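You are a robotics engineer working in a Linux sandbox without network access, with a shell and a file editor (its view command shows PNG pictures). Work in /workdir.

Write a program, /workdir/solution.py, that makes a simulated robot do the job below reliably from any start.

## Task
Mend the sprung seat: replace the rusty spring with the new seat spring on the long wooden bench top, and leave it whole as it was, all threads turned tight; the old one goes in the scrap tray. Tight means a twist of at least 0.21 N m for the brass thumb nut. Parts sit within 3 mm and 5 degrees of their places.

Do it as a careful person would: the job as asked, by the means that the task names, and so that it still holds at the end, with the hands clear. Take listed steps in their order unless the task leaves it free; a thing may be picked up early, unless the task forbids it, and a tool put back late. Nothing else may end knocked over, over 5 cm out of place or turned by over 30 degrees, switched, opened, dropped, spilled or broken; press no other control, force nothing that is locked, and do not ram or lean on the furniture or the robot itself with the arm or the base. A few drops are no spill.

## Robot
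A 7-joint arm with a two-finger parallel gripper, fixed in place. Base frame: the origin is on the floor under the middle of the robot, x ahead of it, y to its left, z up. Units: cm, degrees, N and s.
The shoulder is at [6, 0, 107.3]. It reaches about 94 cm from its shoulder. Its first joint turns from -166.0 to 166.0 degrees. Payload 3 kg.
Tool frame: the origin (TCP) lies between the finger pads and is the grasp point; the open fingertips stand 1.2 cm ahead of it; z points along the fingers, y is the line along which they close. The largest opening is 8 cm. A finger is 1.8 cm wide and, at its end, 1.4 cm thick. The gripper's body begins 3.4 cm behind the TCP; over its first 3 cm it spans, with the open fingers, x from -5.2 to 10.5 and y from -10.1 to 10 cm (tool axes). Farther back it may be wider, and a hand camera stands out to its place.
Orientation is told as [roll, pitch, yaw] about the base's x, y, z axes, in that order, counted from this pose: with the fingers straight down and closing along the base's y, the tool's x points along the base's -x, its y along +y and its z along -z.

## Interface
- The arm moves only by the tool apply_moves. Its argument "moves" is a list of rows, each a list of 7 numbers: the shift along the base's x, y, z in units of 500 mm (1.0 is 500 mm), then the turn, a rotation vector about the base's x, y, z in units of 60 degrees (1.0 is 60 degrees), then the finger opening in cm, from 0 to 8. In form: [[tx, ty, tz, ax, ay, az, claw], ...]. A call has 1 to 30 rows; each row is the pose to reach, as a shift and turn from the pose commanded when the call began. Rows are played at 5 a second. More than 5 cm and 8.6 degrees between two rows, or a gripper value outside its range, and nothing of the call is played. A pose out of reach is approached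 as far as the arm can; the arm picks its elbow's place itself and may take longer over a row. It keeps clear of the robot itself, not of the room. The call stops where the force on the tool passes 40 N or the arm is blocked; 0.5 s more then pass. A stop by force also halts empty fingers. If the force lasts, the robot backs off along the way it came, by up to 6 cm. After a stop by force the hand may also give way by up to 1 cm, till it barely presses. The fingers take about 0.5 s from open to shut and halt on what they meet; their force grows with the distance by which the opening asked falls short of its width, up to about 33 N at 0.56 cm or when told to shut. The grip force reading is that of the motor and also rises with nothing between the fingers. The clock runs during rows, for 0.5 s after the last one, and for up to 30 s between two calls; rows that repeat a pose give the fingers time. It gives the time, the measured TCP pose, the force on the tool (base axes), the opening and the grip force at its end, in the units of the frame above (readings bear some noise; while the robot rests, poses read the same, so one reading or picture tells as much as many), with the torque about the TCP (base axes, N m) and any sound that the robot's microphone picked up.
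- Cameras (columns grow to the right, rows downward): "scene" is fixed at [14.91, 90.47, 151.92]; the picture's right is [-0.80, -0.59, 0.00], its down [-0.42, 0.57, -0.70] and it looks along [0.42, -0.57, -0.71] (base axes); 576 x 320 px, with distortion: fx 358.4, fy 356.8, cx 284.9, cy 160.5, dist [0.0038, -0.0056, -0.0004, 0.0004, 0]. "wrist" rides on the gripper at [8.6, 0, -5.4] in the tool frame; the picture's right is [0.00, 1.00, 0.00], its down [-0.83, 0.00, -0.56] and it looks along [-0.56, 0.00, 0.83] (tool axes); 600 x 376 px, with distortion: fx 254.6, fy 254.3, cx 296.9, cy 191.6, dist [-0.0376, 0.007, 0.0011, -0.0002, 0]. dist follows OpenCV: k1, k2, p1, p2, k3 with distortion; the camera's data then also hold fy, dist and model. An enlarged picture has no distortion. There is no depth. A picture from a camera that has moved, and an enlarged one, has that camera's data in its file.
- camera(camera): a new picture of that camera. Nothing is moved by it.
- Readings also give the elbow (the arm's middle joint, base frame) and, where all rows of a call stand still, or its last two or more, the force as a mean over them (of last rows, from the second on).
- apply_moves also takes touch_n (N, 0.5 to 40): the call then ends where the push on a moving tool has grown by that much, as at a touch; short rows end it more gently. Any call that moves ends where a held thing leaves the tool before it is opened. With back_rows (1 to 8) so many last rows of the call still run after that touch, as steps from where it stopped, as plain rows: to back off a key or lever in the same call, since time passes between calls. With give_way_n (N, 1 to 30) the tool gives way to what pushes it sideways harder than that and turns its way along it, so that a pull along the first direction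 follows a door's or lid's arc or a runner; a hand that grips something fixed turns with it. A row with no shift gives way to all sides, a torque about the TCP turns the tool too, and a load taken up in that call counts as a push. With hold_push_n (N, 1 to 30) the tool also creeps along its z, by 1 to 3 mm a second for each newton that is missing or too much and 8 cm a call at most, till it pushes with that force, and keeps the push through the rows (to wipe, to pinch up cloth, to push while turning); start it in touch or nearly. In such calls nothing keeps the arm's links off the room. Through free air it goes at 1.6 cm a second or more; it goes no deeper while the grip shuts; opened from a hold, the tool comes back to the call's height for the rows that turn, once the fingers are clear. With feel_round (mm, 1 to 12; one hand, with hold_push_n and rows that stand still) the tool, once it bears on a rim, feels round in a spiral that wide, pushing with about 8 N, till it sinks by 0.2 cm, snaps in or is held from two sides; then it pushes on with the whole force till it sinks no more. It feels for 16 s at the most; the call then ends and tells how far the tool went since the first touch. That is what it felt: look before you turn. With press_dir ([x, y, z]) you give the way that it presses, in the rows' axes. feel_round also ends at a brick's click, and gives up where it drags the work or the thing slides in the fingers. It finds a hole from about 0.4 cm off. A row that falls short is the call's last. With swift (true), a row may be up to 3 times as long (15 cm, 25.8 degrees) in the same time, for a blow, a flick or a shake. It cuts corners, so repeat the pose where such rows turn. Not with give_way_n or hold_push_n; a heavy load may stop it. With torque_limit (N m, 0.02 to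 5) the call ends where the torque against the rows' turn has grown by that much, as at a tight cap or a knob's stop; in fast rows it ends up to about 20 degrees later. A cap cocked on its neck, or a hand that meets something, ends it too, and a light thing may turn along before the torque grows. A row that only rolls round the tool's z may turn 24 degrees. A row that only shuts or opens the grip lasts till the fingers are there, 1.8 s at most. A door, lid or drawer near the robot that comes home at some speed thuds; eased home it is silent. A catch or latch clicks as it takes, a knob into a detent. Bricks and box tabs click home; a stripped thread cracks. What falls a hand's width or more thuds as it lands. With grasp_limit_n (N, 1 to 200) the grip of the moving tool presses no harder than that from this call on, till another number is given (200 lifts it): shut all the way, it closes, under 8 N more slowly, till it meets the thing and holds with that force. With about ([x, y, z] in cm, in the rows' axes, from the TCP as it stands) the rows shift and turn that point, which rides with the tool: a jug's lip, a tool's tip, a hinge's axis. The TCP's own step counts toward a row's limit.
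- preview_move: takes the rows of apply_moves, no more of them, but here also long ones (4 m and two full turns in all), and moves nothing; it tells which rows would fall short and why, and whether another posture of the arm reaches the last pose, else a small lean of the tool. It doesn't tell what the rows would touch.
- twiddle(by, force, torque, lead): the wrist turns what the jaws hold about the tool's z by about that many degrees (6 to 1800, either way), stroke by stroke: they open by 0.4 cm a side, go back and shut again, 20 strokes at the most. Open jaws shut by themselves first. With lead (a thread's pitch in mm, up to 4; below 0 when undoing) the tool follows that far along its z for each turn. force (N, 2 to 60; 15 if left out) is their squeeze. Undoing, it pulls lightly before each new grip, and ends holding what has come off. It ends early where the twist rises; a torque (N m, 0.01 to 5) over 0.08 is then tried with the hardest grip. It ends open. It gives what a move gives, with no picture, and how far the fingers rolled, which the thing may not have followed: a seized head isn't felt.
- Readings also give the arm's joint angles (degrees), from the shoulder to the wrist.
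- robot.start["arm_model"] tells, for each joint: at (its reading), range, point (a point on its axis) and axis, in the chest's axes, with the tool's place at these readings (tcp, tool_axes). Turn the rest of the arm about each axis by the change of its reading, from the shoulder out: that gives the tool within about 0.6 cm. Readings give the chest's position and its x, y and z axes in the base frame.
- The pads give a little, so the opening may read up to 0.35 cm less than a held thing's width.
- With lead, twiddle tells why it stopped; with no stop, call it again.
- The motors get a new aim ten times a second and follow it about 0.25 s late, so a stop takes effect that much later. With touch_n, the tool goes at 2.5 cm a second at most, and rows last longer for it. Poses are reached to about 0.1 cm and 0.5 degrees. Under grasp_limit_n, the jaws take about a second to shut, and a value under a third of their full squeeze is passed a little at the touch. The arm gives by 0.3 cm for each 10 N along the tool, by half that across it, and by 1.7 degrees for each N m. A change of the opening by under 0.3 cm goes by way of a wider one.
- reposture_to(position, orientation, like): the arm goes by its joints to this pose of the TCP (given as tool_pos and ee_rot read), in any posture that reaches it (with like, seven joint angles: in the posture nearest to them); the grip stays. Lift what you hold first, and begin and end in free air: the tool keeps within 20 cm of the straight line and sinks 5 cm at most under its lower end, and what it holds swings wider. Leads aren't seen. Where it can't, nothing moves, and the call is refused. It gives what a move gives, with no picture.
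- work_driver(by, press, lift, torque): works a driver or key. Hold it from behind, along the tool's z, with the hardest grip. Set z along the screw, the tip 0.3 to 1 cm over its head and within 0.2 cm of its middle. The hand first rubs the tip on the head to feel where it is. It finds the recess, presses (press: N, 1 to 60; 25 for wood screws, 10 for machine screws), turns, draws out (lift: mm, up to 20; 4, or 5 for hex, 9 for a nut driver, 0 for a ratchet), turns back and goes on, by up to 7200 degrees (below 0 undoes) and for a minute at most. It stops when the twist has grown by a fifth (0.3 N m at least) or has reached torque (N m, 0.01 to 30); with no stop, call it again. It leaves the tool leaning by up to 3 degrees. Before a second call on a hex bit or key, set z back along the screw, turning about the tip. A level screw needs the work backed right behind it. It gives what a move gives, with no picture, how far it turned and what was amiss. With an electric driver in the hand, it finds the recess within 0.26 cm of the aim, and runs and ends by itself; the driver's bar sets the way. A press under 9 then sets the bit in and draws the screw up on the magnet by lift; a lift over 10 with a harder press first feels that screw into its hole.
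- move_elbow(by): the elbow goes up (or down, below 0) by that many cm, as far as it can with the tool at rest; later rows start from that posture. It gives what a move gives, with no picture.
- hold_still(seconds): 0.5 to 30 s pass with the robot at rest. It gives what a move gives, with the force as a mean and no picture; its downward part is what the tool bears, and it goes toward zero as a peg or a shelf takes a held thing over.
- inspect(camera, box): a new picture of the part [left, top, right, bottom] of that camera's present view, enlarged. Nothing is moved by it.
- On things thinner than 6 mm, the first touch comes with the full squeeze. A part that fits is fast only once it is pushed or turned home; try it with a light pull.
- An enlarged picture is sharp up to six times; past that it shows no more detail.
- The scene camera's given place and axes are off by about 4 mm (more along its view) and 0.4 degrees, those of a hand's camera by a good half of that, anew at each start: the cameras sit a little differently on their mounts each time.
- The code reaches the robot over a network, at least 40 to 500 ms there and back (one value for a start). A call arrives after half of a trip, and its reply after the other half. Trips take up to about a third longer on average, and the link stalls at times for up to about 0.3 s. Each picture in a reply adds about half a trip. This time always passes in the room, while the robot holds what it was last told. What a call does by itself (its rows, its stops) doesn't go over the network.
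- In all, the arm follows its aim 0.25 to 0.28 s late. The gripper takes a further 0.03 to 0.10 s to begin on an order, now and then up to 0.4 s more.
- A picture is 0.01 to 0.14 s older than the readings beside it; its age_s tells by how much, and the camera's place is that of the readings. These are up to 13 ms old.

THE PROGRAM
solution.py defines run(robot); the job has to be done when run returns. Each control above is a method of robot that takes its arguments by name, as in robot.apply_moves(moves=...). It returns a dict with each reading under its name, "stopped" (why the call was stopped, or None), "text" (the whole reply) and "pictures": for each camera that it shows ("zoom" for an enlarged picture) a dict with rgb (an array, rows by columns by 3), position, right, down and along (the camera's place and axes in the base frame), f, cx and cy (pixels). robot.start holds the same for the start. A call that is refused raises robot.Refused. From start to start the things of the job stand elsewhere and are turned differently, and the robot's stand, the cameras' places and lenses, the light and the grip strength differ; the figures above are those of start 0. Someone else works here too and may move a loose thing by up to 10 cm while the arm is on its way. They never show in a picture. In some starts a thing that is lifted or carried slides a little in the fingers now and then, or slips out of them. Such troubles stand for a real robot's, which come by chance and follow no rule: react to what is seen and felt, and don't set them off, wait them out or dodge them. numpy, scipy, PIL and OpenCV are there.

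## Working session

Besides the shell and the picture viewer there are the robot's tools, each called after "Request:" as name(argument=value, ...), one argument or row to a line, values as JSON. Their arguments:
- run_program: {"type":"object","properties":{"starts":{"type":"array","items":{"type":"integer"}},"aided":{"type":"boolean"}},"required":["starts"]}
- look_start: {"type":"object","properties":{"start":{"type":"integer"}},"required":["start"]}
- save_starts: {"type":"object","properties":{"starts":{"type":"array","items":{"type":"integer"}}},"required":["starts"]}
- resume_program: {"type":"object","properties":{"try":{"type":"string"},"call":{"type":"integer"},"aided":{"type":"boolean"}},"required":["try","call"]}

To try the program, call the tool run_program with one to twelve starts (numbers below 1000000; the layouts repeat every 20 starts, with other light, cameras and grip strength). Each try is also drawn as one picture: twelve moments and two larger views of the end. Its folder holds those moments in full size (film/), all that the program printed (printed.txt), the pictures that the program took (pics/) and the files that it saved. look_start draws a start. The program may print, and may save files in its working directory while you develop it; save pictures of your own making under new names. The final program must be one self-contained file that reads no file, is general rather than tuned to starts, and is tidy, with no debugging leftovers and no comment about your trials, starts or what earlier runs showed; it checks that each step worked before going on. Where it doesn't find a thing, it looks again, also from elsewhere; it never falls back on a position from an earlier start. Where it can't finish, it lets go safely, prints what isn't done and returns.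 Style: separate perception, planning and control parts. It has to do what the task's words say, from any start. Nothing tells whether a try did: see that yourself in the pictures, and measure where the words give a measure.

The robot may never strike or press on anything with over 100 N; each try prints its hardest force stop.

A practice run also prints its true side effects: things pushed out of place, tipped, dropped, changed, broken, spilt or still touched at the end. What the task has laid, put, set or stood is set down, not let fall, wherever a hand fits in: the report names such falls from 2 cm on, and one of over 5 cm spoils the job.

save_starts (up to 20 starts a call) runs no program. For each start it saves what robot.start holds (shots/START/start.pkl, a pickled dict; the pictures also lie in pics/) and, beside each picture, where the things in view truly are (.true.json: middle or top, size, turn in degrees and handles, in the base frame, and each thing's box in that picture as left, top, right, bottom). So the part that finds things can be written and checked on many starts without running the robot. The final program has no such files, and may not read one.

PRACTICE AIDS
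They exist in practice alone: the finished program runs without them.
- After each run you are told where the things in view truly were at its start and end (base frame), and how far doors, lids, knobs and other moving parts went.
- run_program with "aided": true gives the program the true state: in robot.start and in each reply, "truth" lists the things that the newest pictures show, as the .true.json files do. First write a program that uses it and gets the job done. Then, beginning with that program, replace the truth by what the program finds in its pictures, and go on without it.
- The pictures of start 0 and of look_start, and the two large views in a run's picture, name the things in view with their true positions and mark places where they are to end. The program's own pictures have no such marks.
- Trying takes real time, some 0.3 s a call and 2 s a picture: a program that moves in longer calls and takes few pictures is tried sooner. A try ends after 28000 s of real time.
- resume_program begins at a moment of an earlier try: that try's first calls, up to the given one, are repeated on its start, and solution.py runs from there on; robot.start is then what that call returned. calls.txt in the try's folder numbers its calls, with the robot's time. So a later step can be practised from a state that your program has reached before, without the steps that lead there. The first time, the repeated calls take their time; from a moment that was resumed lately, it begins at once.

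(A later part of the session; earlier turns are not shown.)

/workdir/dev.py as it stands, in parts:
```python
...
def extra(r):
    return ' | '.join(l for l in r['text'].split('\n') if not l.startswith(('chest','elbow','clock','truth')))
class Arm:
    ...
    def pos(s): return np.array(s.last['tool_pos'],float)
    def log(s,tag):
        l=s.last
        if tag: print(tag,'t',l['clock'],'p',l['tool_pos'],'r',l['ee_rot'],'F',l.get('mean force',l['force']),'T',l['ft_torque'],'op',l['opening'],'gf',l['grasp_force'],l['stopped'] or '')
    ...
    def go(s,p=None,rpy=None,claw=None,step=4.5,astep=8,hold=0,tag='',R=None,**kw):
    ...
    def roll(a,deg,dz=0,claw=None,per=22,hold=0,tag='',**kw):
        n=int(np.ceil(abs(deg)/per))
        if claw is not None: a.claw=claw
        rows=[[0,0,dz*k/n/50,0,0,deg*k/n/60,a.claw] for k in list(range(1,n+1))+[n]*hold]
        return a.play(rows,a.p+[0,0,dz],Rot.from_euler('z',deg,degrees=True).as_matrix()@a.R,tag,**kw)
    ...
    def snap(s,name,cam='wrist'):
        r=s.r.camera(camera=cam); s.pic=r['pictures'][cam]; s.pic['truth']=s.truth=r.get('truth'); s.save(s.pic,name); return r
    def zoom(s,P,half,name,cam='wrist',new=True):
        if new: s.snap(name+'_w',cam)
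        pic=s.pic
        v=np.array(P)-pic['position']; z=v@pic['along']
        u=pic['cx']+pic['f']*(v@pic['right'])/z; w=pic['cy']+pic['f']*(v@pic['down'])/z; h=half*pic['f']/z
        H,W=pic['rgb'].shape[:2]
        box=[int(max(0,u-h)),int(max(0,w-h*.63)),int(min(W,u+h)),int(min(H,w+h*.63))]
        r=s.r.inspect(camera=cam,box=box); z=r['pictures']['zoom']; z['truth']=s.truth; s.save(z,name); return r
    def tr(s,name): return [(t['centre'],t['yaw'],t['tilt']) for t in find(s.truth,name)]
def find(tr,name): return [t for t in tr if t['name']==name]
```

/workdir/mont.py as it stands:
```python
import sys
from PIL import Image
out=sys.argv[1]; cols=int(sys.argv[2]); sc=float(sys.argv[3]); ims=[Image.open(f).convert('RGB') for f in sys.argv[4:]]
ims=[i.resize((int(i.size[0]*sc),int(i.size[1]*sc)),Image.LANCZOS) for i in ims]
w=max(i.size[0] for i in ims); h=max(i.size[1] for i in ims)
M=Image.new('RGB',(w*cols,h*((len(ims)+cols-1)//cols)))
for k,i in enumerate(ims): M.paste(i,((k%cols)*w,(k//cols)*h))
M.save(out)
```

View /workdir/tmp/a.png

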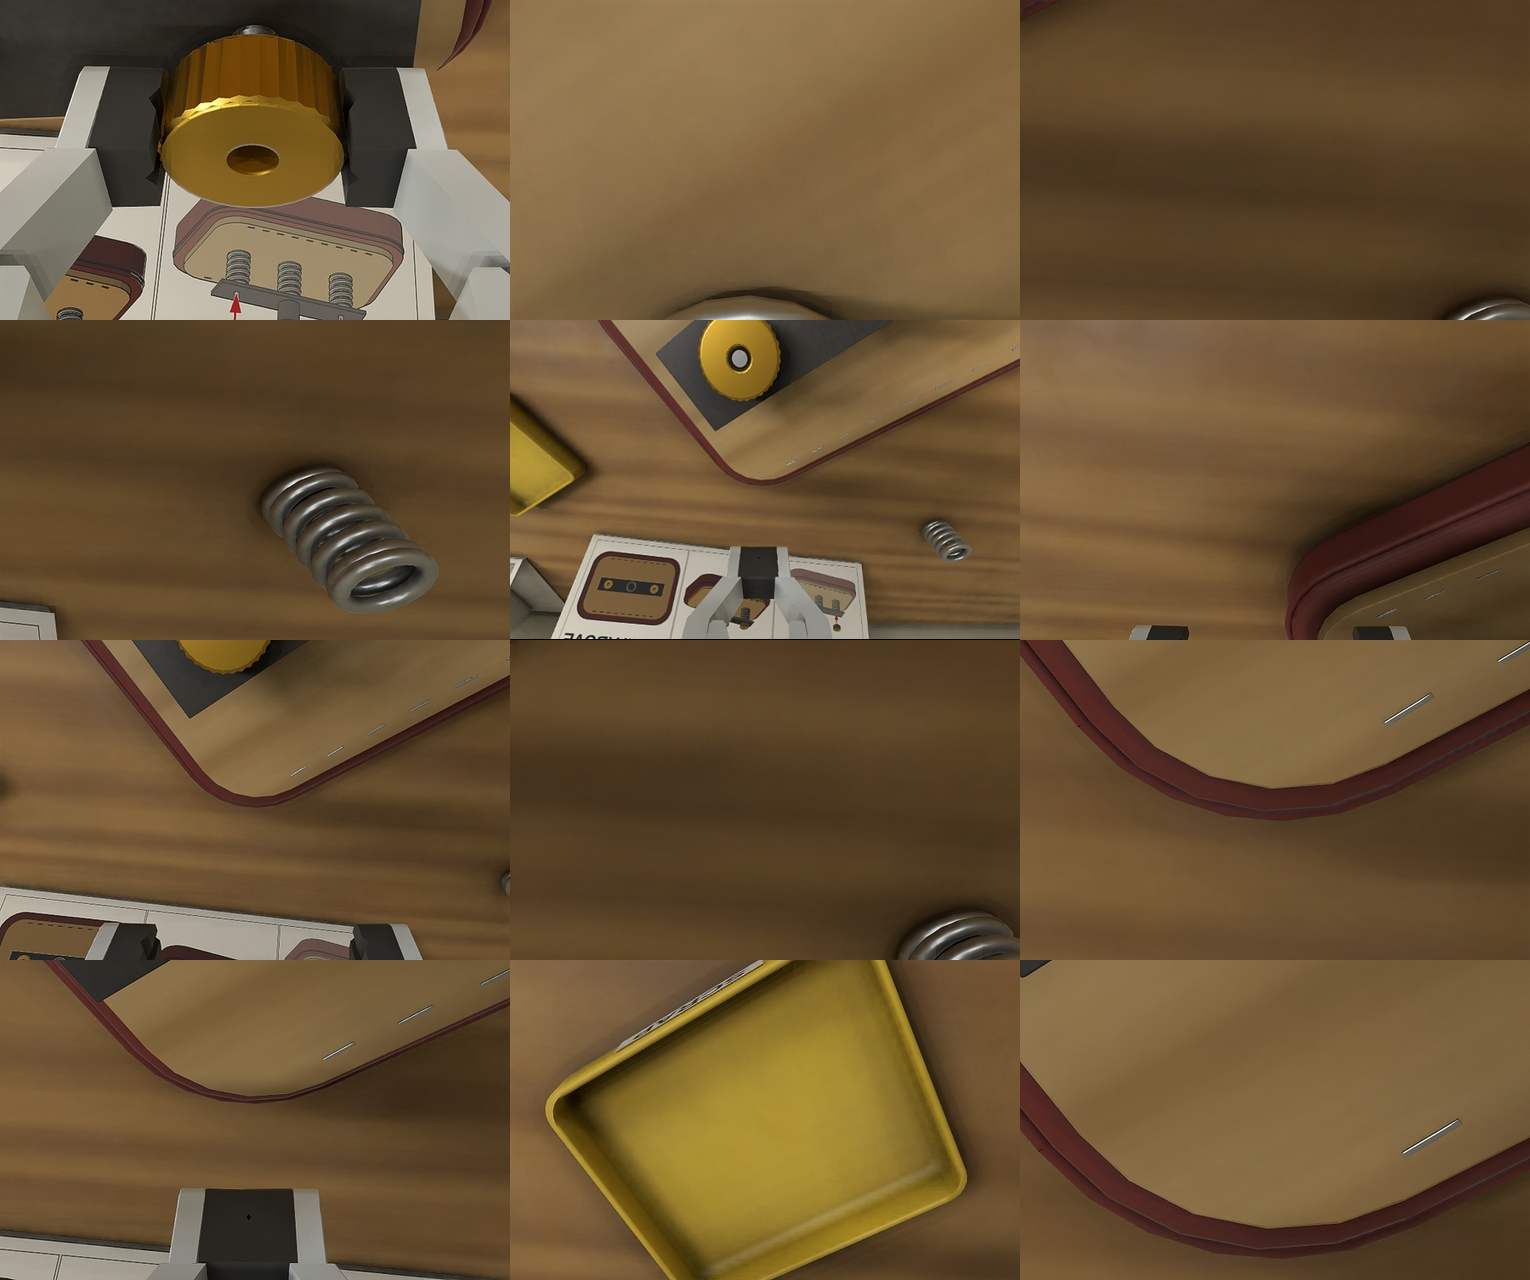

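```bash
cd /workdir; sed -n 34,44p runs/006_start1/calls.txt; cat dev.py > solution.py; cat >> solution.py <<'EOF'
def run(robot):
    a=Arm(robot); a.log('start'); a.snap('s'); print(a.tr('brass thumb nut'),a.tr('sprung seat'))
    a.claw=0
    p=a.p.copy()
    for k in range(4):
        a.go(a.p+[0,0,.06],hold=2,tag='pull')
    a.snap('s'); print(a.tr('brass thumb nut'))
    a.go(p,hold=1)
    for k in range(6):
        a.roll(20,hold=2,tag='roll')
        a.go(a.p+[0,0,.2],hold=2,tag='pull'); a.snap('s'); print(a.tr('brass thumb nut'))
        a.go(p,hold=1)
EOF
```

```text
34 73.8 s apply_moves
35 75.2 s apply_moves
36 78.7 s apply_moves
37 80.1 s apply_moves
38 82.5 s apply_moves
39 84.2 s apply_moves
40 85.3 s apply_moves
41 85.4 s camera
42 85.5 s inspect
43 87.1 s apply_moves
44 88.0 s apply_moves
```

Request:
resume_program(
  try="runs/006_start1",
  call=39,
  aided=true,
)

```text
start 1: the program ran to its end; ended at 111 s after 31 calls; force stops 0; side effects: seat nut0 is still touched; picture: runs/007_start1/film.png
truly, at the start (base frame, cm): sprung seat middle [60.4, 9.4, 80.4], turned -86.0 degrees; seat spring middle [59.8, 17.9, 82.1], turned -86.0 degrees; seat spring middle [72.8, 35.8, 76.5], turned 115.0 degrees; seat spring middle [61.0, 1.0, 82.1], turned -86.0 degrees; mounting bar middle [60.4, 9.4, 86.2], turned -86.0 degrees; brass thumb nut middle [59.8, 17.9, 86.0], turned -86.0 degrees; brass thumb nut middle [61.0, 1.0, 86.0], turned -86.0 degrees; rusty spring middle [60.4, 9.4, 82.1], turned -86.0 degrees; scrap tray top [64.7, -19.3, 74.4], turned -58.0 degrees; tension spring middle [44.7, 16.5, 74.9], turned -103.0 degrees
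truly, at the end (base frame, cm): sprung seat middle [60.4, 9.4, 80.4], turned -86.0 degrees; seat spring middle [59.8, 17.9, 82.1], turned -86.0 degrees; seat spring middle [72.8, 35.8, 76.5], turned 115.0 degrees; seat spring middle [61.0, 0.9, 82.1], turned -86.0 degrees; mounting bar middle [60.4, 9.4, 86.2], turned -86.0 degrees; brass thumb nut middle [59.8, 17.9, 86.7], turned 26.0 degrees; brass thumb nut middle [61.0, 0.9, 86.0], turned -86.0 degrees; rusty spring middle [60.4, 9.4, 82.1], turned -86.0 degrees; scrap tray top [64.7, -19.3, 74.4], turned -58.0 degrees; tension spring middle [44.7, 16.5, 74.9], turned -103.0 degrees; leaflet middle [88.8, 5.5, 87.3], turned -95.0 degrees; scrap tray middle [64.7, -19.3, 75.2], turned -58.0 degrees
4.5 p [59.83, 17.9, 87.41] r [0.1, 0.0, 0.1] F [1.38, 1.96, 0.04] T [-0.03, 0.0, -0.01] op 3.14 gf 23.3 
[([59.8, 17.9, 86.7], -94.0, 0), ([61.0, 1.0, 86.0], -86.0, 0)] [([60.4, 9.4, 80.4], -86.0, 0)]
pull t 85.8 p [59.83, 17.9, 87.41] r [0.1, 0.0, 0.1] F [2.9, 2.56, 0.17] T [-0.03, -0.03, -0.01] op 3.14 gf 23.7 
pull t 87.0 p [59.83, 17.9, 87.41] r [0.1, 0.0, 0.1] F [2.62, 3.05, 0.07] T [-0.02, -0.03, 0.0] op 3.14 gf 23.7 
pull t 88.2 p [59.83, 17.9, 87.41] r [0.1, 0.0, 0.1] F [3.0, 2.56, 0.06] T [0.0, -0.03, -0.03] op 3.14 gf 23.3 
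pull t 89.3 p [59.83, 17.9, 87.41] r [0.0, 0.0, 0.2] F [3.68, 2.94, -2.03] T [-0.02, -0.03, 0.02] op 3.14 gf 22.8 
[([59.8, 17.9, 86.7], -94.0, 0), ([61.0, 1.0, 86.0], -86.0, 0)]
roll t 91.5 p [59.83, 17.88, 87.41] r [0.0, 0.0, 20.3] F [-0.13, 2.79, 0.36] T [-0.01, 0.0, 0.01] op 3.14 gf 23.9 
pull t 92.7 p [59.81, 17.9, 87.58] r [0.0, -0.1, 20.2] F [1.8, 3.21, -1.4] T [0.03, -0.02, 0.02] op 3.14 gf 23.8 
[([59.7, 17.9, 86.9], -74.0, 0), ([61.0, 0.9, 86.0], -86.0, 0)]
roll t 94.9 p [59.82, 17.92, 87.45] r [0.1, -0.2, 40.0] F [0.51, 3.11, -0.15] T [0.05, -0.02, 0.02] op 3.14 gf 22.9 
pull t 96.1 p [59.8, 17.89, 87.53] r [0.1, -0.2, 40.0] F [0.72, 3.05, -1.07] T [0.01, 0.0, 0.01] op 3.14 gf 22.8 
[([59.8, 17.9, 86.9], -54.0, 0), ([61.0, 0.9, 86.0], -86.0, 0)]
roll t 98.3 p [59.81, 17.92, 87.44] r [0.1, -0.2, 60.0] F [-0.29, 3.12, 0.07] T [0.04, -0.02, -0.02] op 3.14 gf 23.5 
pull t 99.5 p [59.81, 17.94, 87.6] r [0.1, -0.2, 60.0] F [0.42, 3.05, -0.63] T [0.03, -0.03, 0.01] op 3.14 gf 23.6 
[([59.8, 17.9, 86.9], -34.0, 0), ([61.0, 0.9, 86.0], -86.0, 0)]
roll t 101.7 p [59.8, 17.93, 87.42] r [0.1, -0.3, 80.3] F [-0.44, 3.86, -0.04] T [0.04, 0.0, 0.01] op 3.14 gf 23.6 
pull t 102.9 p [59.82, 17.91, 87.56] r [0.1, -0.2, 80.2] F [-1.21, 3.1, -0.79] T [0.02, 0.03, -0.01] op 3.14 gf 23.6 
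[([59.8, 17.9, 86.9], -14.0, 0), ([61.0, 0.9, 86.0], -86.0, 0)]
roll t 105.1 p [59.76, 17.91, 87.45] r [0.0, -0.3, 100.0] F [-0.7, 4.41, 0.07] T [0.04, -0.01, 0.0] op 3.14 gf 23.0 
pull t 106.3 p [59.78, 17.93, 87.59] r [0.0, -0.4, 100.0] F [-0.62, 4.35, -1.23] T [0.05, -0.01, 0.0] op 3.14 gf 23.4 
[([59.8, 17.9, 86.9], 6.0, 0), ([61.0, 0.9, 86.0], -86.0, 0)]
roll t 108.5 p [59.76, 17.92, 87.42] r [0.0, -0.2, 120.2] F [-3.03, 2.7, 1.28] T [0.01, 0.09, 0.01] op 3.14 gf 23.6 
pull t 109.7 p [59.76, 17.91, 87.55] r [0.0, -0.2, 120.2] F [-2.23, 2.57, -1.31] T [0.01, 0.05, 0.01] op 3.14 gf 22.9 
[([59.8, 17.9, 86.8], 26.0, 0), ([61.0, 0.9, 86.0], -86.0, 0)]
```

```bash
cd /workdir; cat dev.py > solution.py; cat >> solution.py <<'EOF'
def run(robot):
    a=Arm(robot)
    c=np.array([60.4,9.4,82.1]); yaw=4
    nuts=[np.array([59.8,17.9,86]),np.array([61.0,.95,86])]
    for i,n in enumerate(nuts):
        if i==0:
            a.roll(60); a.go(a.p+[0,0,2.5],step=.3,hold=2,tag='pull',touch_n=6)
        else:
            a.go([n[0],n[1],92],[0,0,0],4.6,hold=1)
            a.go([n[0],n[1],86.6],step=2,hold=1)
            a.roll(-95)
            for k in range(10):
                a.go(claw=0,hold=1,grasp_limit_n=25)
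                a.roll(285,dz=0.125*285/360,hold=2,torque_limit=0.8,tag='undo' if k in(0,7) else '')
                if k>=7:
                    p=a.p.copy()
                    if not a.go(a.p+[0,0,2.5],step=.3,hold=2,tag='pull',touch_n=6)['stopped']: break
                    a.go(p)
                a.go(claw=4.4); a.roll(-285)
        assert not a.last['stopped']
        a.roll(-((a.last['ee_rot'][2]+120)%360-120))
        a.zoom(n+[0,0,1.5],4,f'nutup{i}')
        park=np.array([c[0]-19,c[1]+14+6*i,0])
        a.go(park+[0,0,a.p[2]]); a.go(park+[0,0,77],hold=1)
        a.go(park+[0,0,74.5],step=.2,touch_n=3,tag='down')
        a.go(claw=4.6,hold=1); a.go(park+[0,0,84])
        a.zoom(park+[0,0,75],4,f'nutpark{i}'); print(a.tr('brass thumb nut'))
        a.go(park+[0,0,92])
    a.go(c+[0,0,12],[0,0,yaw],5,hold=1)
    a.zoom(nuts[0],4,'stud_bar')
    a.go([c[0],c[1],86.6],step=2,hold=1); a.go(claw=0,hold=2,grasp_limit_n=200,tag='grip')
    a.go(a.p+[0,0,4],step=.3,hold=3,tag='pull',touch_n=12)
    assert not a.last['stopped']
    a.zoom(nuts[0]+[0,0,1.5],4,'barup'); print(a.tr('mounting bar'))
    park=np.array([c[0]-19,c[1]-14,0])
    a.go(park+[0,0,a.p[2]]); a.go(park+[0,0,77.5],hold=1)
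    a.go(park+[0,0,74.5],step=.2,touch_n=4,tag='down')
    a.go(claw=5,hold=1); a.go(park+[0,0,86])
    a.zoom(park+[0,0,75],13,'barpark'); print(a.tr('mounting bar'))
    a.go(park+[0,0,92]); a.go(c+[0,0,11],hold=1,claw=6)
    a.zoom(c+[0,0,2],12,'nobar'); a.zoom(nuts[0],4,'stud',new=False);a.zoom(c+[0,0,2],4,'rusty',new=False)
    a.go([c[0],c[1],83.8],step=2,hold=1); a.go(claw=0,hold=2,grasp_limit_n=20,tag='grip')
    a.go(a.p+[0,0,3],step=.3,hold=3,tag='pull',touch_n=12)
    a.zoom(c+[0,0,1],6,'rustyup'); a.go(a.p+[0,0,6])
    t=np.array([64.7,-19.3,74.4])
    a.go([t[0],t[1],a.p[2]]); a.go([t[0],t[1],80],hold=1);a.go([t[0],t[1],77],step=.2,touch_n=3,tag='down')
    a.go(claw=6,hold=1); a.go([t[0],t[1],92]); a.zoom(t,10,'tray'); print(a.tr('rusty spring'))
    a.go(c+[0,0,9],hold=1); a.zoom(c-[0,0,2],4,'boss')
EOF
```

```text
(no output)
```

Request:
resume_program(
  try="runs/006_start1",
  call=39,
  aided=true,
)

```text
start 1: the program ran to its end; ended at 232 s after 95 calls; force stops 0; side effects: none; picture: runs/008_start1/film.png
truly, at the start (base frame, cm): sprung seat middle [60.4, 9.4, 80.4], turned -86.0 degrees; seat spring middle [59.8, 17.9, 82.1], turned -86.0 degrees; seat spring middle [72.8, 35.8, 76.5], turned 115.0 degrees; seat spring middle [61.0, 1.0, 82.1], turned -86.0 degrees; mounting bar middle [60.4, 9.4, 86.2], turned -86.0 degrees; brass thumb nut middle [59.8, 17.9, 86.0], turned -86.0 degrees; brass thumb nut middle [61.0, 1.0, 86.0], turned -86.0 degrees; rusty spring middle [60.4, 9.4, 82.1], turned -86.0 degrees; scrap tray top [64.7, -19.3, 74.4], turned -58.0 degrees; tension spring middle [44.7, 16.5, 74.9], turned -103.0 degrees
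truly, at the end (base frame, cm): sprung seat middle [60.3, 9.4, 80.4], turned -86.0 degrees; seat spring middle [59.7, 17.9, 82.1], turned -86.0 degrees; seat spring middle [72.8, 35.8, 76.5], turned 115.0 degrees; seat spring middle [60.8, 0.9, 82.1], turned -86.0 degrees; mounting bar middle [41.3, -4.6, 75.6], turned -86.0 degrees; brass thumb nut middle [41.5, 23.3, 74.9], turned -96.0 degrees; brass thumb nut middle [41.3, 29.4, 74.9], turned -156.0 degrees; rusty spring middle [60.2, 9.5, 82.1], turned -86.0 degrees; scrap tray top [64.7, -19.3, 74.4], turned -58.0 degrees; tension spring middle [44.7, 16.5, 74.9], turned -103.0 degrees; leaflet middle [88.8, 5.5, 87.3], turned -95.0 degrees; scrap tray middle [64.7, -19.3, 75.2], turned -58.0 degrees
pull t 88.5 p [59.75, 17.71, 89.9] r [0.0, 0.0, 59.8] F [-0.06, -0.07, -0.73] T [0.02, 0.01, 0.03] op 3.14 gf 23.0 
down t 94.2 p [41.57, 23.3, 76.53] r [-0.1, 0.1, 0.1] F [0.3, 0.5, -0.2] T [-0.01, -0.01, 0.0] op 3.09 gf 21.5 stopped in row 4: the force on the tool changed by as much as was asked; the commanded pose now lies on the row's line, as far along as the tool got
[([41.5, 23.3, 74.9], -96.0, 0), ([61.0, 1.0, 86.0], -86.0, 0)]
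undo t 107.7 p [60.92, 0.95, 86.75] r [0.1, 0.0, -170.1] F [3.33, -2.35, 0.44] T [0.03, -0.02, 0.03] op 3.14 gf 24.0 
undo t 172.7 p [60.86, 0.98, 87.5] r [0.1, -0.4, -169.9] F [0.22, -0.51, -0.38] T [0.04, 0.0, 0.01] op 3.15 gf 22.5 
pull t 175.4 p [60.91, 0.98, 89.93] r [0.1, -0.4, -169.9] F [-0.14, -0.01, -0.64] T [-0.01, -0.04, 0.01] op 3.15 gf 22.3 
down t 185.8 p [41.23, 29.45, 75.54] r [0.1, -0.3, -0.1] F [0.0, -0.7, 0.0] T [0.0, 0.01, 0.01] op 3.15 gf 21.6 stopped in row 10: the force on the tool changed by as much as was asked; the commanded pose now lies on the row's line, as far along as the tool got
[([41.5, 23.3, 74.9], -96.0, 0), ([41.3, 29.4, 74.9], -156.0, 0)]
grip t 194.5 p [60.36, 9.53, 86.66] r [-0.1, 0.1, 4.1] F [-0.25, -0.05, 0.37] T [0.13, 0.01, 0.1] op 3.29 gf 40.7 
pull t 198.6 p [60.35, 9.46, 90.53] r [-0.1, 0.1, 4.1] F [-0.07, 0.07, -4.69] T [0.0, -0.01, 0.0] op 3.29 gf 41.7 
[([60.2, 9.4, 90.1], -86.0, 0)]
down t 204.3 p [41.42, -4.59, 76.06] r [-0.1, 0.1, 4.1] F [0.7, -1.1, -2.5] T [0.23, 0.03, 0.04] op 3.29 gf 40.9 stopped in row 9: the force on the tool changed by as much as was asked; the commanded pose now lies on the row's line, as far along as the tool got
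[([41.3, -4.6, 75.6], -86.0, 0)]
grip t 214.7 p [60.34, 9.45, 83.9] r [-0.1, 0.1, 4.1] F [0.05, -0.07, 0.02] T [-0.01, 0.01, 0.0] op 3.7 gf 20.2 
pull t 217.8 p [60.39, 9.31, 86.81] r [-0.1, 0.1, 4.1] F [0.03, 0.1, -1.17] T [0.01, -0.01, 0.02] op 3.7 gf 20.1 
down t 226.8 p [64.65, -19.34, 77.04] r [0.2, 0.1, 4.0] F [0.3, -0.1, 0.4] T [0.01, 0.02, -0.01] op 0.0 gf 26.3 
[([60.2, 9.5, 82.1], -86.0, 0)]
```

```bash
cd /workdir; d=runs/008_start1;  python3 mont.py tmp/a.png 3 0.85 $d/{nutup0,nutpark0,stud_bar,barup,barup_w,barpark,nobar,stud,rusty,rustyup,tray,boss}.png
```

```text
(no output)
```

View /workdir/tmp/a.png

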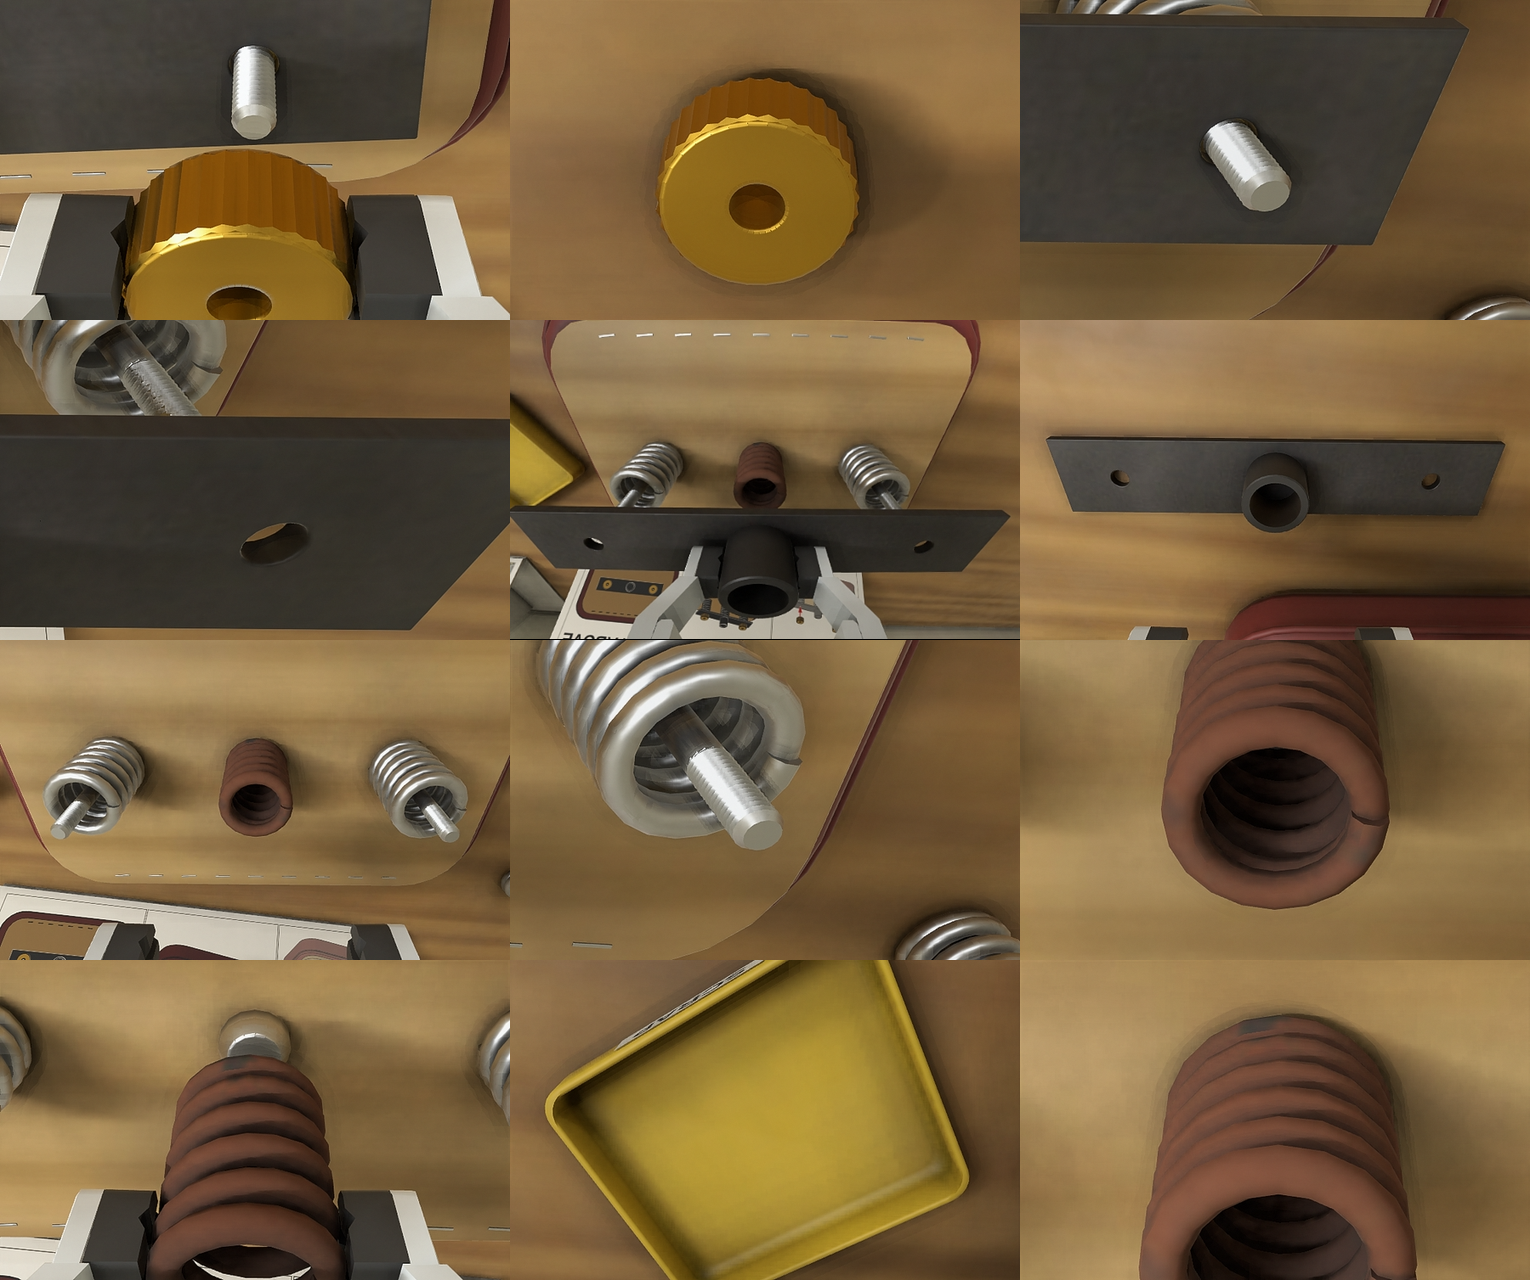

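```bash
cd /workdir; cat dev.py > solution.py; cat >> solution.py <<'EOF'
def run(robot):
    a=Arm(robot); tr=robot.start['truth']
    c=np.array(find(tr,'rusty spring')[0]['centre'])
    def where():
        a.snap('s'); t=[t for t in find(a.truth,'seat spring') if t['centre'][2]<80.5 or abs(t['centre'][1]-c[1])>12]
        return t[0] if t else None
    s=[t for t in find(tr,'seat spring') if t['centre'][2]<78][0]
    home=np.array(s['centre']); out=[]
    for k in range(4):
        if s is None or 5<s['tilt']<175: break
        p=np.array(s['centre']); q=np.array([c[0]-20,c[1]+18,76.5]) if k%2==0 else home
        a.go([p[0],p[1],max(92,a.p[2])],[0,0,0],6); a.go(p+[0,0,8],hold=1)
        s2=where()
        if s2['centre']!=s['centre']: print('moved',s['centre'],s2['centre']); p=np.array(s2['centre']); a.go(p+[0,0,8])
        a.go(p+[0,0,1.8],step=2,hold=1); a.go(claw=0,hold=2,grasp_limit_n=200)
        for tgt,st in((p+[0,0,14],2),(q+[0,0,14],3),(q+[0,0,4],3)):
            r=a.go(tgt,step=st,hold=1)
            if r['stopped'] or r['opening']<3.55:
                print(k,'EVENT',np.round(tgt-p,1),np.round(a.pos-p,1),r['clock'],r['opening'],r['stopped'],[l for l in r['text'].split('\n') if 'ound' in l]); 
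                if r['opening']<2 or r['stopped']: break
        else:
            a.go(q+[0,0,1.0],step=.2,touch_n=3); print(k,'down at',round(a.pos[2]-q[2],2))
        a.go(claw=6,hold=2); a.go(a.p+[0,0,5]); s=where(); print(k,'->',s and (np.round(np.array(s['centre'])-[*a.pos[:2],0],1),s['tilt']))
EOF
```

```text
(no output)
```

Request:
run_program(
  starts=[3,6,7,9,13,15],
  aided=true,
)

```text
start 3: the program ran to its end; ended at 79 s after 48 calls; force stops 0; side effects: none; picture: runs/009_start3/film.png
truly, at the start (base frame, cm): sprung seat middle [59.5, 15.5, 80.4], turned -93.0 degrees; seat spring middle [59.9, 24.0, 82.1], turned -93.0 degrees; seat spring middle [50.6, 39.5, 76.5], turned 180.0 degrees; seat spring middle [59.1, 7.1, 82.1], turned -93.0 degrees; mounting bar middle [59.5, 15.5, 86.2], turned -93.0 degrees; brass thumb nut middle [59.9, 24.0, 86.0], turned -93.0 degrees; brass thumb nut middle [59.1, 7.1, 86.0], turned -93.0 degrees; rusty spring middle [59.5, 15.5, 82.1], turned -93.0 degrees; scrap tray top [55.3, -11.8, 74.4], turned -122.0 degrees; tension spring middle [39.7, 21.5, 74.9], turned -103.0 degrees
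truly, at the end (base frame, cm): sprung seat middle [59.5, 15.5, 80.4], turned -93.0 degrees; seat spring middle [59.9, 24.0, 82.1], turned -93.0 degrees; seat spring middle [50.5, 39.5, 76.5], turned 180.0 degrees; seat spring middle [59.1, 7.1, 82.1], turned -93.0 degrees; mounting bar middle [59.5, 15.5, 86.2], turned -93.0 degrees; brass thumb nut middle [59.9, 24.0, 86.0], turned -93.0 degrees; brass thumb nut middle [59.1, 7.1, 86.0], turned -93.0 degrees; rusty spring middle [59.5, 15.5, 82.1], turned -93.0 degrees; scrap tray top [55.3, -11.8, 74.4], turned -122.0 degrees; tension spring middle [39.7, 21.5, 74.9], turned -103.0 degrees; leaflet middle [87.5, 19.7, 87.3], turned -92.0 degrees
0 down at 1.79
0 -> (array([ 0.2, -0.1, 76.5]), 0)
1 down at 1.76
1 -> (array([ 0. ,  0.1, 76.5]), 0)
2 down at 1.8
2 -> (array([ 0.2,  0. , 76.5]), 0)
3 down at 1.86
3 -> (array([ 0. , -0. , 76.5]), 0)

start 6: the program ran to its end; ended at 74 s after 48 calls; force stops 0; side effects: none; picture: runs/009_start6/film.png
truly, at the start (base frame, cm): sprung seat middle [61.1, 10.9, 80.4], turned -94.0 degrees; seat spring middle [61.6, 19.4, 82.1], turned -94.0 degrees; seat spring middle [62.2, 34.8, 76.5], turned 56.0 degrees; seat spring middle [60.5, 2.5, 82.1], turned -94.0 degrees; mounting bar middle [61.1, 10.9, 86.2], turned -94.0 degrees; brass thumb nut middle [61.6, 19.4, 86.0], turned -94.0 degrees; brass thumb nut middle [60.5, 2.5, 86.0], turned -94.0 degrees; rusty spring middle [61.1, 10.9, 82.1], turned -94.0 degrees; scrap tray top [51.7, -23.8, 74.4], turned -120.0 degrees; tension spring middle [44.7, 11.5, 74.9], turned -103.0 degrees; leaflet middle [88.8, 7.3, 87.3], turned -91.0 degrees; scrap tray middle [51.7, -23.8, 75.2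], turned -120.0 degrees
truly, at the end (base frame, cm): sprung seat middle [61.1, 10.9, 80.4], turned -94.0 degrees; seat spring middle [61.6, 19.4, 82.1], turned -94.0 degrees; seat spring middle [62.3, 34.8, 76.5], turned 56.0 degrees; scrap tray top [51.7, -23.8, 74.4], turned -120.0 degrees; tension spring middle [44.7, 11.5, 74.9], turned -103.0 degrees; leaflet middle [88.8, 7.3, 87.3], turned -91.0 degrees
0 down at 1.81
0 -> (array([ 0. ,  0. , 76.5]), 0)
1 down at 1.8
1 -> (array([-0. ,  0.2, 76.5]), 0)
2 down at 1.76
2 -> (array([ 0.2,  0. , 76.5]), 0)
3 down at 1.75
3 -> (array([ 0.1,  0. , 76.5]), 0)

start 7: the program ran to its end; ended at 80 s after 44 calls; force stops 0; side effects: none; picture: runs/009_start7/film.png
truly, at the start (base frame, cm): sprung seat middle [60.3, 15.7, 80.4], turned -96.0 degrees; seat spring middle [61.1, 24.1, 82.1], turned -96.0 degrees; seat spring middle [51.1, 45.3, 76.5], turned -18.0 degrees; seat spring middle [59.4, 7.2, 82.1], turned -96.0 degrees; mounting bar middle [60.3, 15.7, 86.2], turned -96.0 degrees; brass thumb nut middle [61.1, 24.1, 86.0], turned -96.0 degrees; brass thumb nut middle [59.4, 7.2, 86.0], turned -96.0 degrees; rusty spring middle [60.3, 15.7, 82.1], turned -96.0 degrees; scrap tray top [53.1, -13.2, 74.4], turned -95.0 degrees; tension spring middle [39.7, 21.5, 74.9], turned -103.0 degrees
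truly, at the end (base frame, cm): sprung seat middle [60.3, 15.7, 80.4], turned -96.0 degrees; seat spring middle [61.1, 24.1, 82.1], turned -96.0 degrees; seat spring middle [51.2, 44.9, 76.5], turned -15.0 degrees; seat spring middle [59.4, 7.2, 82.1], turned -96.0 degrees; mounting bar middle [60.3, 15.7, 86.2], turned -96.0 degrees; brass thumb nut middle [59.4, 7.2, 86.0], turned -96.0 degrees; tension spring middle [39.7, 21.5, 74.9], turned -103.0 degrees
0 EVENT [ 0.  0. 14.] [ 0.1 -0.  14. ] 13.8 0.01 stopped in row 8: the held thing left the tool; the commanded pose is now the measured one []
0 -> (array([ 1.6, -0.7, 76.5]), 0)
1 down at 1.87
1 -> (array([-0.1, -0.1, 76.5]), 0)
2 down at 1.69
2 -> (array([ 0.1,  0.2, 76.5]), 0)
3 EVENT [10.8 11.5  4. ] [10.8 11.4  4. ] 75.3 0.0 stopped in row 5: the held thing left the tool; the commanded pose is now the measured one []
3 -> (array([ 0.1, -0.3, 76.5]), 0)

start 9: the program ran to its end; ended at 71 s after 48 calls; force stops 0; side effects: none; picture: runs/009_start9/film.png
truly, at the start (base frame, cm): sprung seat middle [60.1, 3.6, 80.4], turned -87.0 degrees; seat spring middle [59.6, 12.1, 82.1], turned -87.0 degrees; seat spring middle [65.8, 26.2, 76.5], turned -147.0 degrees; seat spring middle [60.5, -4.9, 82.1], turned -87.0 degrees; mounting bar middle [60.1, 3.6, 86.2], turned -87.0 degrees; brass thumb nut middle [59.6, 12.1, 86.0], turned -87.0 degrees; brass thumb nut middle [60.5, -4.9, 86.0], turned -87.0 degrees; rusty spring middle [60.1, 3.6, 82.1], turned -87.0 degrees; scrap tray top [60.6, -26.3, 74.4], turned -94.0 degrees; scrap tray middle [60.6, -26.3, 75.2], turned -94.0 degrees; tension spring middle [39.7, 11.5, 74.9], turned -103.0 degrees
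truly, at the end (base frame, cm): sprung seat middle [60.1, 3.6, 80.4], turned -87.0 degrees; seat spring middle [59.6, 12.1, 82.1], turned -87.0 degrees; seat spring middle [65.8, 26.2, 76.5], turned -147.0 degrees; seat spring middle [60.5, -4.9, 82.1], turned -87.0 degrees; mounting bar middle [60.1, 3.6, 86.2], turned -87.0 degrees; brass thumb nut middle [59.6, 12.1, 86.0], turned -87.0 degrees; brass thumb nut middle [60.5, -4.9, 86.0], turned -87.0 degrees; rusty spring middle [60.1, 3.6, 82.1], turned -87.0 degrees; scrap tray top [60.6, -26.3, 74.4], turned -94.0 degrees; tension spring middle [39.7, 11.5, 74.9], turned -103.0 degrees; leaflet middle [84.9, 1.0, 87.3], turned -90.0 degrees
0 down at 1.8
0 -> (array([ 0.1,  0.1, 76.5]), 0)
1 down at 1.82
1 -> (array([-0.1,  0. , 76.5]), 0)
2 down at 1.84
2 -> (array([ 0.1, -0. , 76.5]), 0)
3 down at 1.98
3 -> (array([ 0.1, -0.1, 76.5]), 0)

start 13: the program ran to its end; ended at 79 s after 48 calls; force stops 0; side effects: none; picture: runs/009_start13/film.png
truly, at the start (base frame, cm): sprung seat middle [57.4, 3.3, 80.4], turned -91.0 degrees; seat spring middle [57.6, 11.8, 82.1], turned -91.0 degrees; seat spring middle [60.0, 33.1, 76.5], turned -6.0 degrees; seat spring middle [57.2, -5.2, 82.1], turned -91.0 degrees; mounting bar middle [57.4, 3.3, 86.2], turned -91.0 degrees; brass thumb nut middle [57.6, 11.8, 86.0], turned -91.0 degrees; brass thumb nut middle [57.2, -5.2, 86.0], turned -91.0 degrees; rusty spring middle [57.4, 3.3, 82.1], turned -91.0 degrees; scrap tray top [59.0, -27.5, 74.4], turned -73.0 degrees; tension spring middle [39.7, 11.5, 74.9], turned -103.0 degrees; scrap tray middle [59.0, -27.5, 75.2], turned -73.0 degrees; leaflet middle [81.3, -6.1, 87.3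], turned -89.0 degrees
truly, at the end (base frame, cm): sprung seat middle [57.4, 3.3, 80.4], turned -91.0 degrees; seat spring middle [60.1, 33.1, 76.5], turned -8.0 degrees; seat spring middle [57.2, -5.2, 82.1], turned -91.0 degrees; mounting bar middle [57.4, 3.3, 86.2], turned -91.0 degrees; scrap tray top [59.0, -27.5, 74.4], turned -73.0 degrees; tension spring middle [39.7, 11.5, 74.9], turned -103.0 degrees; leaflet middle [81.3, -6.1, 87.3], turned -89.0 degrees
0 down at 1.79
0 -> (array([ 0.2,  0.1, 76.5]), 0)
1 down at 1.88
1 -> (array([ 0. ,  0.1, 76.5]), 0)
2 down at 1.79
2 -> (array([ 0.1,  0.1, 76.5]), 0)
3 down at 1.7
3 -> (array([ 0.1,  0. , 76.5]), 0)

start 15: the program ran to its end; ended at 81 s after 49 calls; force stops 0; side effects: none; picture: runs/009_start15/film.png
truly, at the start (base frame, cm): sprung seat middle [57.6, 17.4, 80.4], turned -97.0 degrees; seat spring middle [58.7, 25.8, 82.1], turned -97.0 degrees; seat spring middle [62.0, 39.2, 76.5], turned -87.0 degrees; seat spring middle [56.5, 8.9, 82.1], turned -97.0 degrees; mounting bar middle [57.6, 17.4, 86.2], turned -97.0 degrees; brass thumb nut middle [58.7, 25.8, 86.0], turned -97.0 degrees; brass thumb nut middle [56.5, 8.9, 86.0], turned -97.0 degrees; rusty spring middle [57.6, 17.4, 82.1], turned -97.0 degrees; scrap tray top [50.3, -13.5, 74.4], turned -66.0 degrees; scrap tray middle [50.3, -13.5, 75.2], turned -66.0 degrees; large bobbin middle [52.7, -38.5, 76.1], turned -90.0 degrees; tension nut middle [58.5, -38.5, 75.6], turned -90.0 degrees; bobbin case middle [52.7, -45.3, 76.2], turned -90.0 degrees; parts block middle [59.7, -41.8, 74.8], turned -90.0 degrees
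truly, at the end (base frame, cm): sprung seat middle [57.6, 17.4, 80.4], turned -97.0 degrees; seat spring middle [58.7, 25.8, 82.1], turned -97.0 degrees; seat spring middle [62.2, 39.2, 76.5], turned -86.0 degrees; seat spring middle [56.5, 8.9, 82.1], turned -97.0 degrees; mounting bar middle [57.6, 17.4, 86.2], turned -97.0 degrees; brass thumb nut middle [58.7, 25.8, 86.0], turned -97.0 degrees; brass thumb nut middle [56.5, 8.9, 86.0], turned -97.0 degrees; rusty spring middle [57.6, 17.4, 82.1], turned -97.0 degrees; scrap tray top [50.3, -13.5, 74.4], turned -66.0 degrees; tension spring middle [39.7, 21.5, 74.9], turned -103.0 degrees; leaflet middle [84.6, 12.3, 87.3], turned -95.0 degrees
0 down at 1.71
0 -> (array([ 0. ,  0.1, 76.5]), 0)
moved [37.7, 35.4, 76.5] [41.8, 44.3, 76.5]
1 down at 1.83
1 -> (array([-0.2,  0. , 76.5]), 0)
2 down at 1.83
2 -> (array([-0.2,  0.1, 76.5]), 0)
3 down at 1.71
3 -> (array([ 0.1,  0. , 76.5]), 0)
```

```bash
cd /workdir; cat > geo.py <<'EOF'
import numpy as np, cv2, pickle
def load(f): return pickle.load(open(f,'rb'))
def project(pic,P):
    v=np.asarray(P,float)-pic['position']; z=v@pic['along']; x=v@pic['right']/z; y=v@pic['down']/z
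    if 'dist' in pic:
        k1,k2,p1,p2,k3=pic['dist']; r2=x*x+y*y; g=1+k1*r2+k2*r2*r2+k3*r2**3
        x,y=x*g+2*p1*x*y+p2*(r2+2*x*x), y*g+p1*(r2+2*y*y)+2*p2*x*y
    return np.stack([pic['cx']+pic['f']*x,pic['cy']+pic.get('fy',pic['f'])*y],-1)
def rect(pic,c,half,res):
    g=np.arange(-half,half+1e-6,res); X,Y=np.meshgrid(g,g,indexing='ij')
    uv=project(pic,np.stack([c[0]+X,c[1]+Y,c[2]+0*X],-1)).astype(np.float32)
    return cv2.remap(pic['rgb'],uv[...,0],uv[...,1],cv2.INTER_CUBIC)
EOF
cat > t1.py <<'EOF'
from geo import *
d='runs/008_start1/'
L=[(d+'nutpark0',[41.5,23.3,75.8],2.5),(d+'nutpark0',[41.5,23.3,74.4],2.5),(d+'stud',[59.7,17.9,86.7],2.5),(d+'stud',[59.7,17.9,84.3],2.5),(d+'rusty',[60.3,9.4,84.3],2.5),('runs/003_start1/z_mid',[60.4,9.4,87.8],2.5),(d+'barup',[59.6,17.9,89.0],2.5),(d+'rustyup',[60.3,9.4,79.6],2.5)]
ims=[]
for f,c,h in L:
    im=rect(load(f+'.pkl'),c,h,h/160).copy()
    for k in range(-2,3):
        p=int(round(160+k*160/h)); cv2.line(im,(p,0),(p,320),(0,255,255),1); cv2.line(im,(0,p),(320,p),(0,255,255),1)
    ims.append(im)
M=np.vstack([np.hstack(ims[:4]),np.hstack(ims[4:])]); cv2.imwrite('tmp/a.png',M[:,:,::-1])
EOF
python3 t1.py
```

```text
(no output)
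```

View /workdir/tmp/a.png

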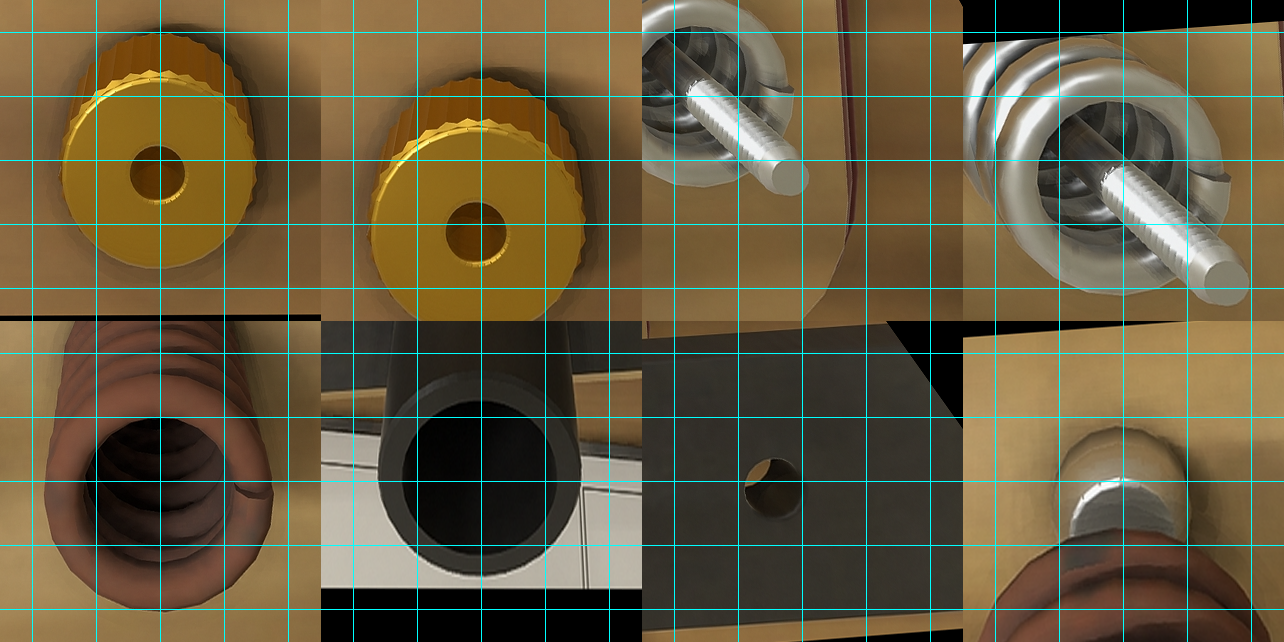

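```bash
cd /workdir; tail -3 runs/008_start1/calls.txt; cat dev.py > solution.py; cat >> solution.py <<'EOF'
def run(robot):
    a=Arm(robot)
    c=np.array([60.26,9.4,82.1]); yaw=4
    b=np.array([41.33,-4.6,0])
    a.go(b+[0,0,92],[0,0,4],5); a.go(b+[0,0,80],hold=1); a.go(b+[0,0,76.2],step=2,hold=1); a.go(claw=0,hold=2,grasp_limit_n=200,tag='grip')
    a.go(b+[0,0,90],step=2,hold=1,tag='up'); a.go([c[0],c[1],90],step=3,hold=1,tag='over')
    a.snap('s'); print(a.tr('mounting bar'))
    for off in([.35,0],[.22,0],[0,.2],[.12,0],[0,0]):
        a.go([c[0]+off[0],c[1]+off[1],89.4],step=1,hold=2,tag='at%s'%off)
        a.go(a.p-[0,0,3.2],step=.2,touch_n=7,tag='down'); a.snap('s'); print(a.tr('mounting bar'),a.tr('sprung seat'))
        if off!=[0,0]: a.go([*a.p[:2],89.4],step=.5)
    a.go(claw=5,hold=1); a.go(a.p+[0,0,5])
    n=np.array([41.5,23.3,0]); s=np.array([59.68,17.9,0])
    a.go(n+[0,0,92],[0,0,0],4.6); a.go(n+[0,0,80],hold=1); a.go(n+[0,0,75.5],step=2,hold=1); a.go(claw=0,hold=2,tag='grip')
    a.go(n+[0,0,90],step=2,hold=1,tag='up'); a.go(s+[0,0,90],step=3,hold=1,tag='over')
    a.snap('s'); print(a.tr('brass thumb nut'))
    for off in([.3,0],[.2,0],[0,.15],[0,0]):
        a.go([s[0]+off[0],s[1]+off[1],88.7],step=1,hold=2,tag='at%s'%off)
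        a.go(a.p-[0,0,2],step=.2,touch_n=5,tag='down'); a.snap('s'); print(a.tr('brass thumb nut')[0],a.tr('sprung seat'))
        if off!=[0,0]: a.go([*a.p[:2],88.7],step=.5)
    a.go(claw=4.4,hold=1); a.go(s+[0,0,87.35],step=1); a.roll(190)
    for k in range(10):
        a.go(claw=0,hold=1)
        r=a.roll(-285,dz=-0.125*285/360,hold=2,torque_limit=0.15,per=22 if k<6 else 10,tag='in'); 
        if r['stopped']: break
        a.go(claw=4.4); a.roll(285)
    a.snap('s'); print(a.tr('brass thumb nut')[0],a.tr('sprung seat'))
    for k in range(12):
        r=a.roll(-3,hold=3,tag='tight'); a.snap('s'); print(a.tr('brass thumb nut')[0],a.tr('sprung seat'))
        if abs(r['ft_torque'][2])>.55: break
    print(extra(r))
    a.go(claw=4.6,hold=1); a.go(a.p+[0,0,5])
EOF
```

```text
132 231.9 s apply_moves
133 232.0 s camera
134 232.1 s inspect
```

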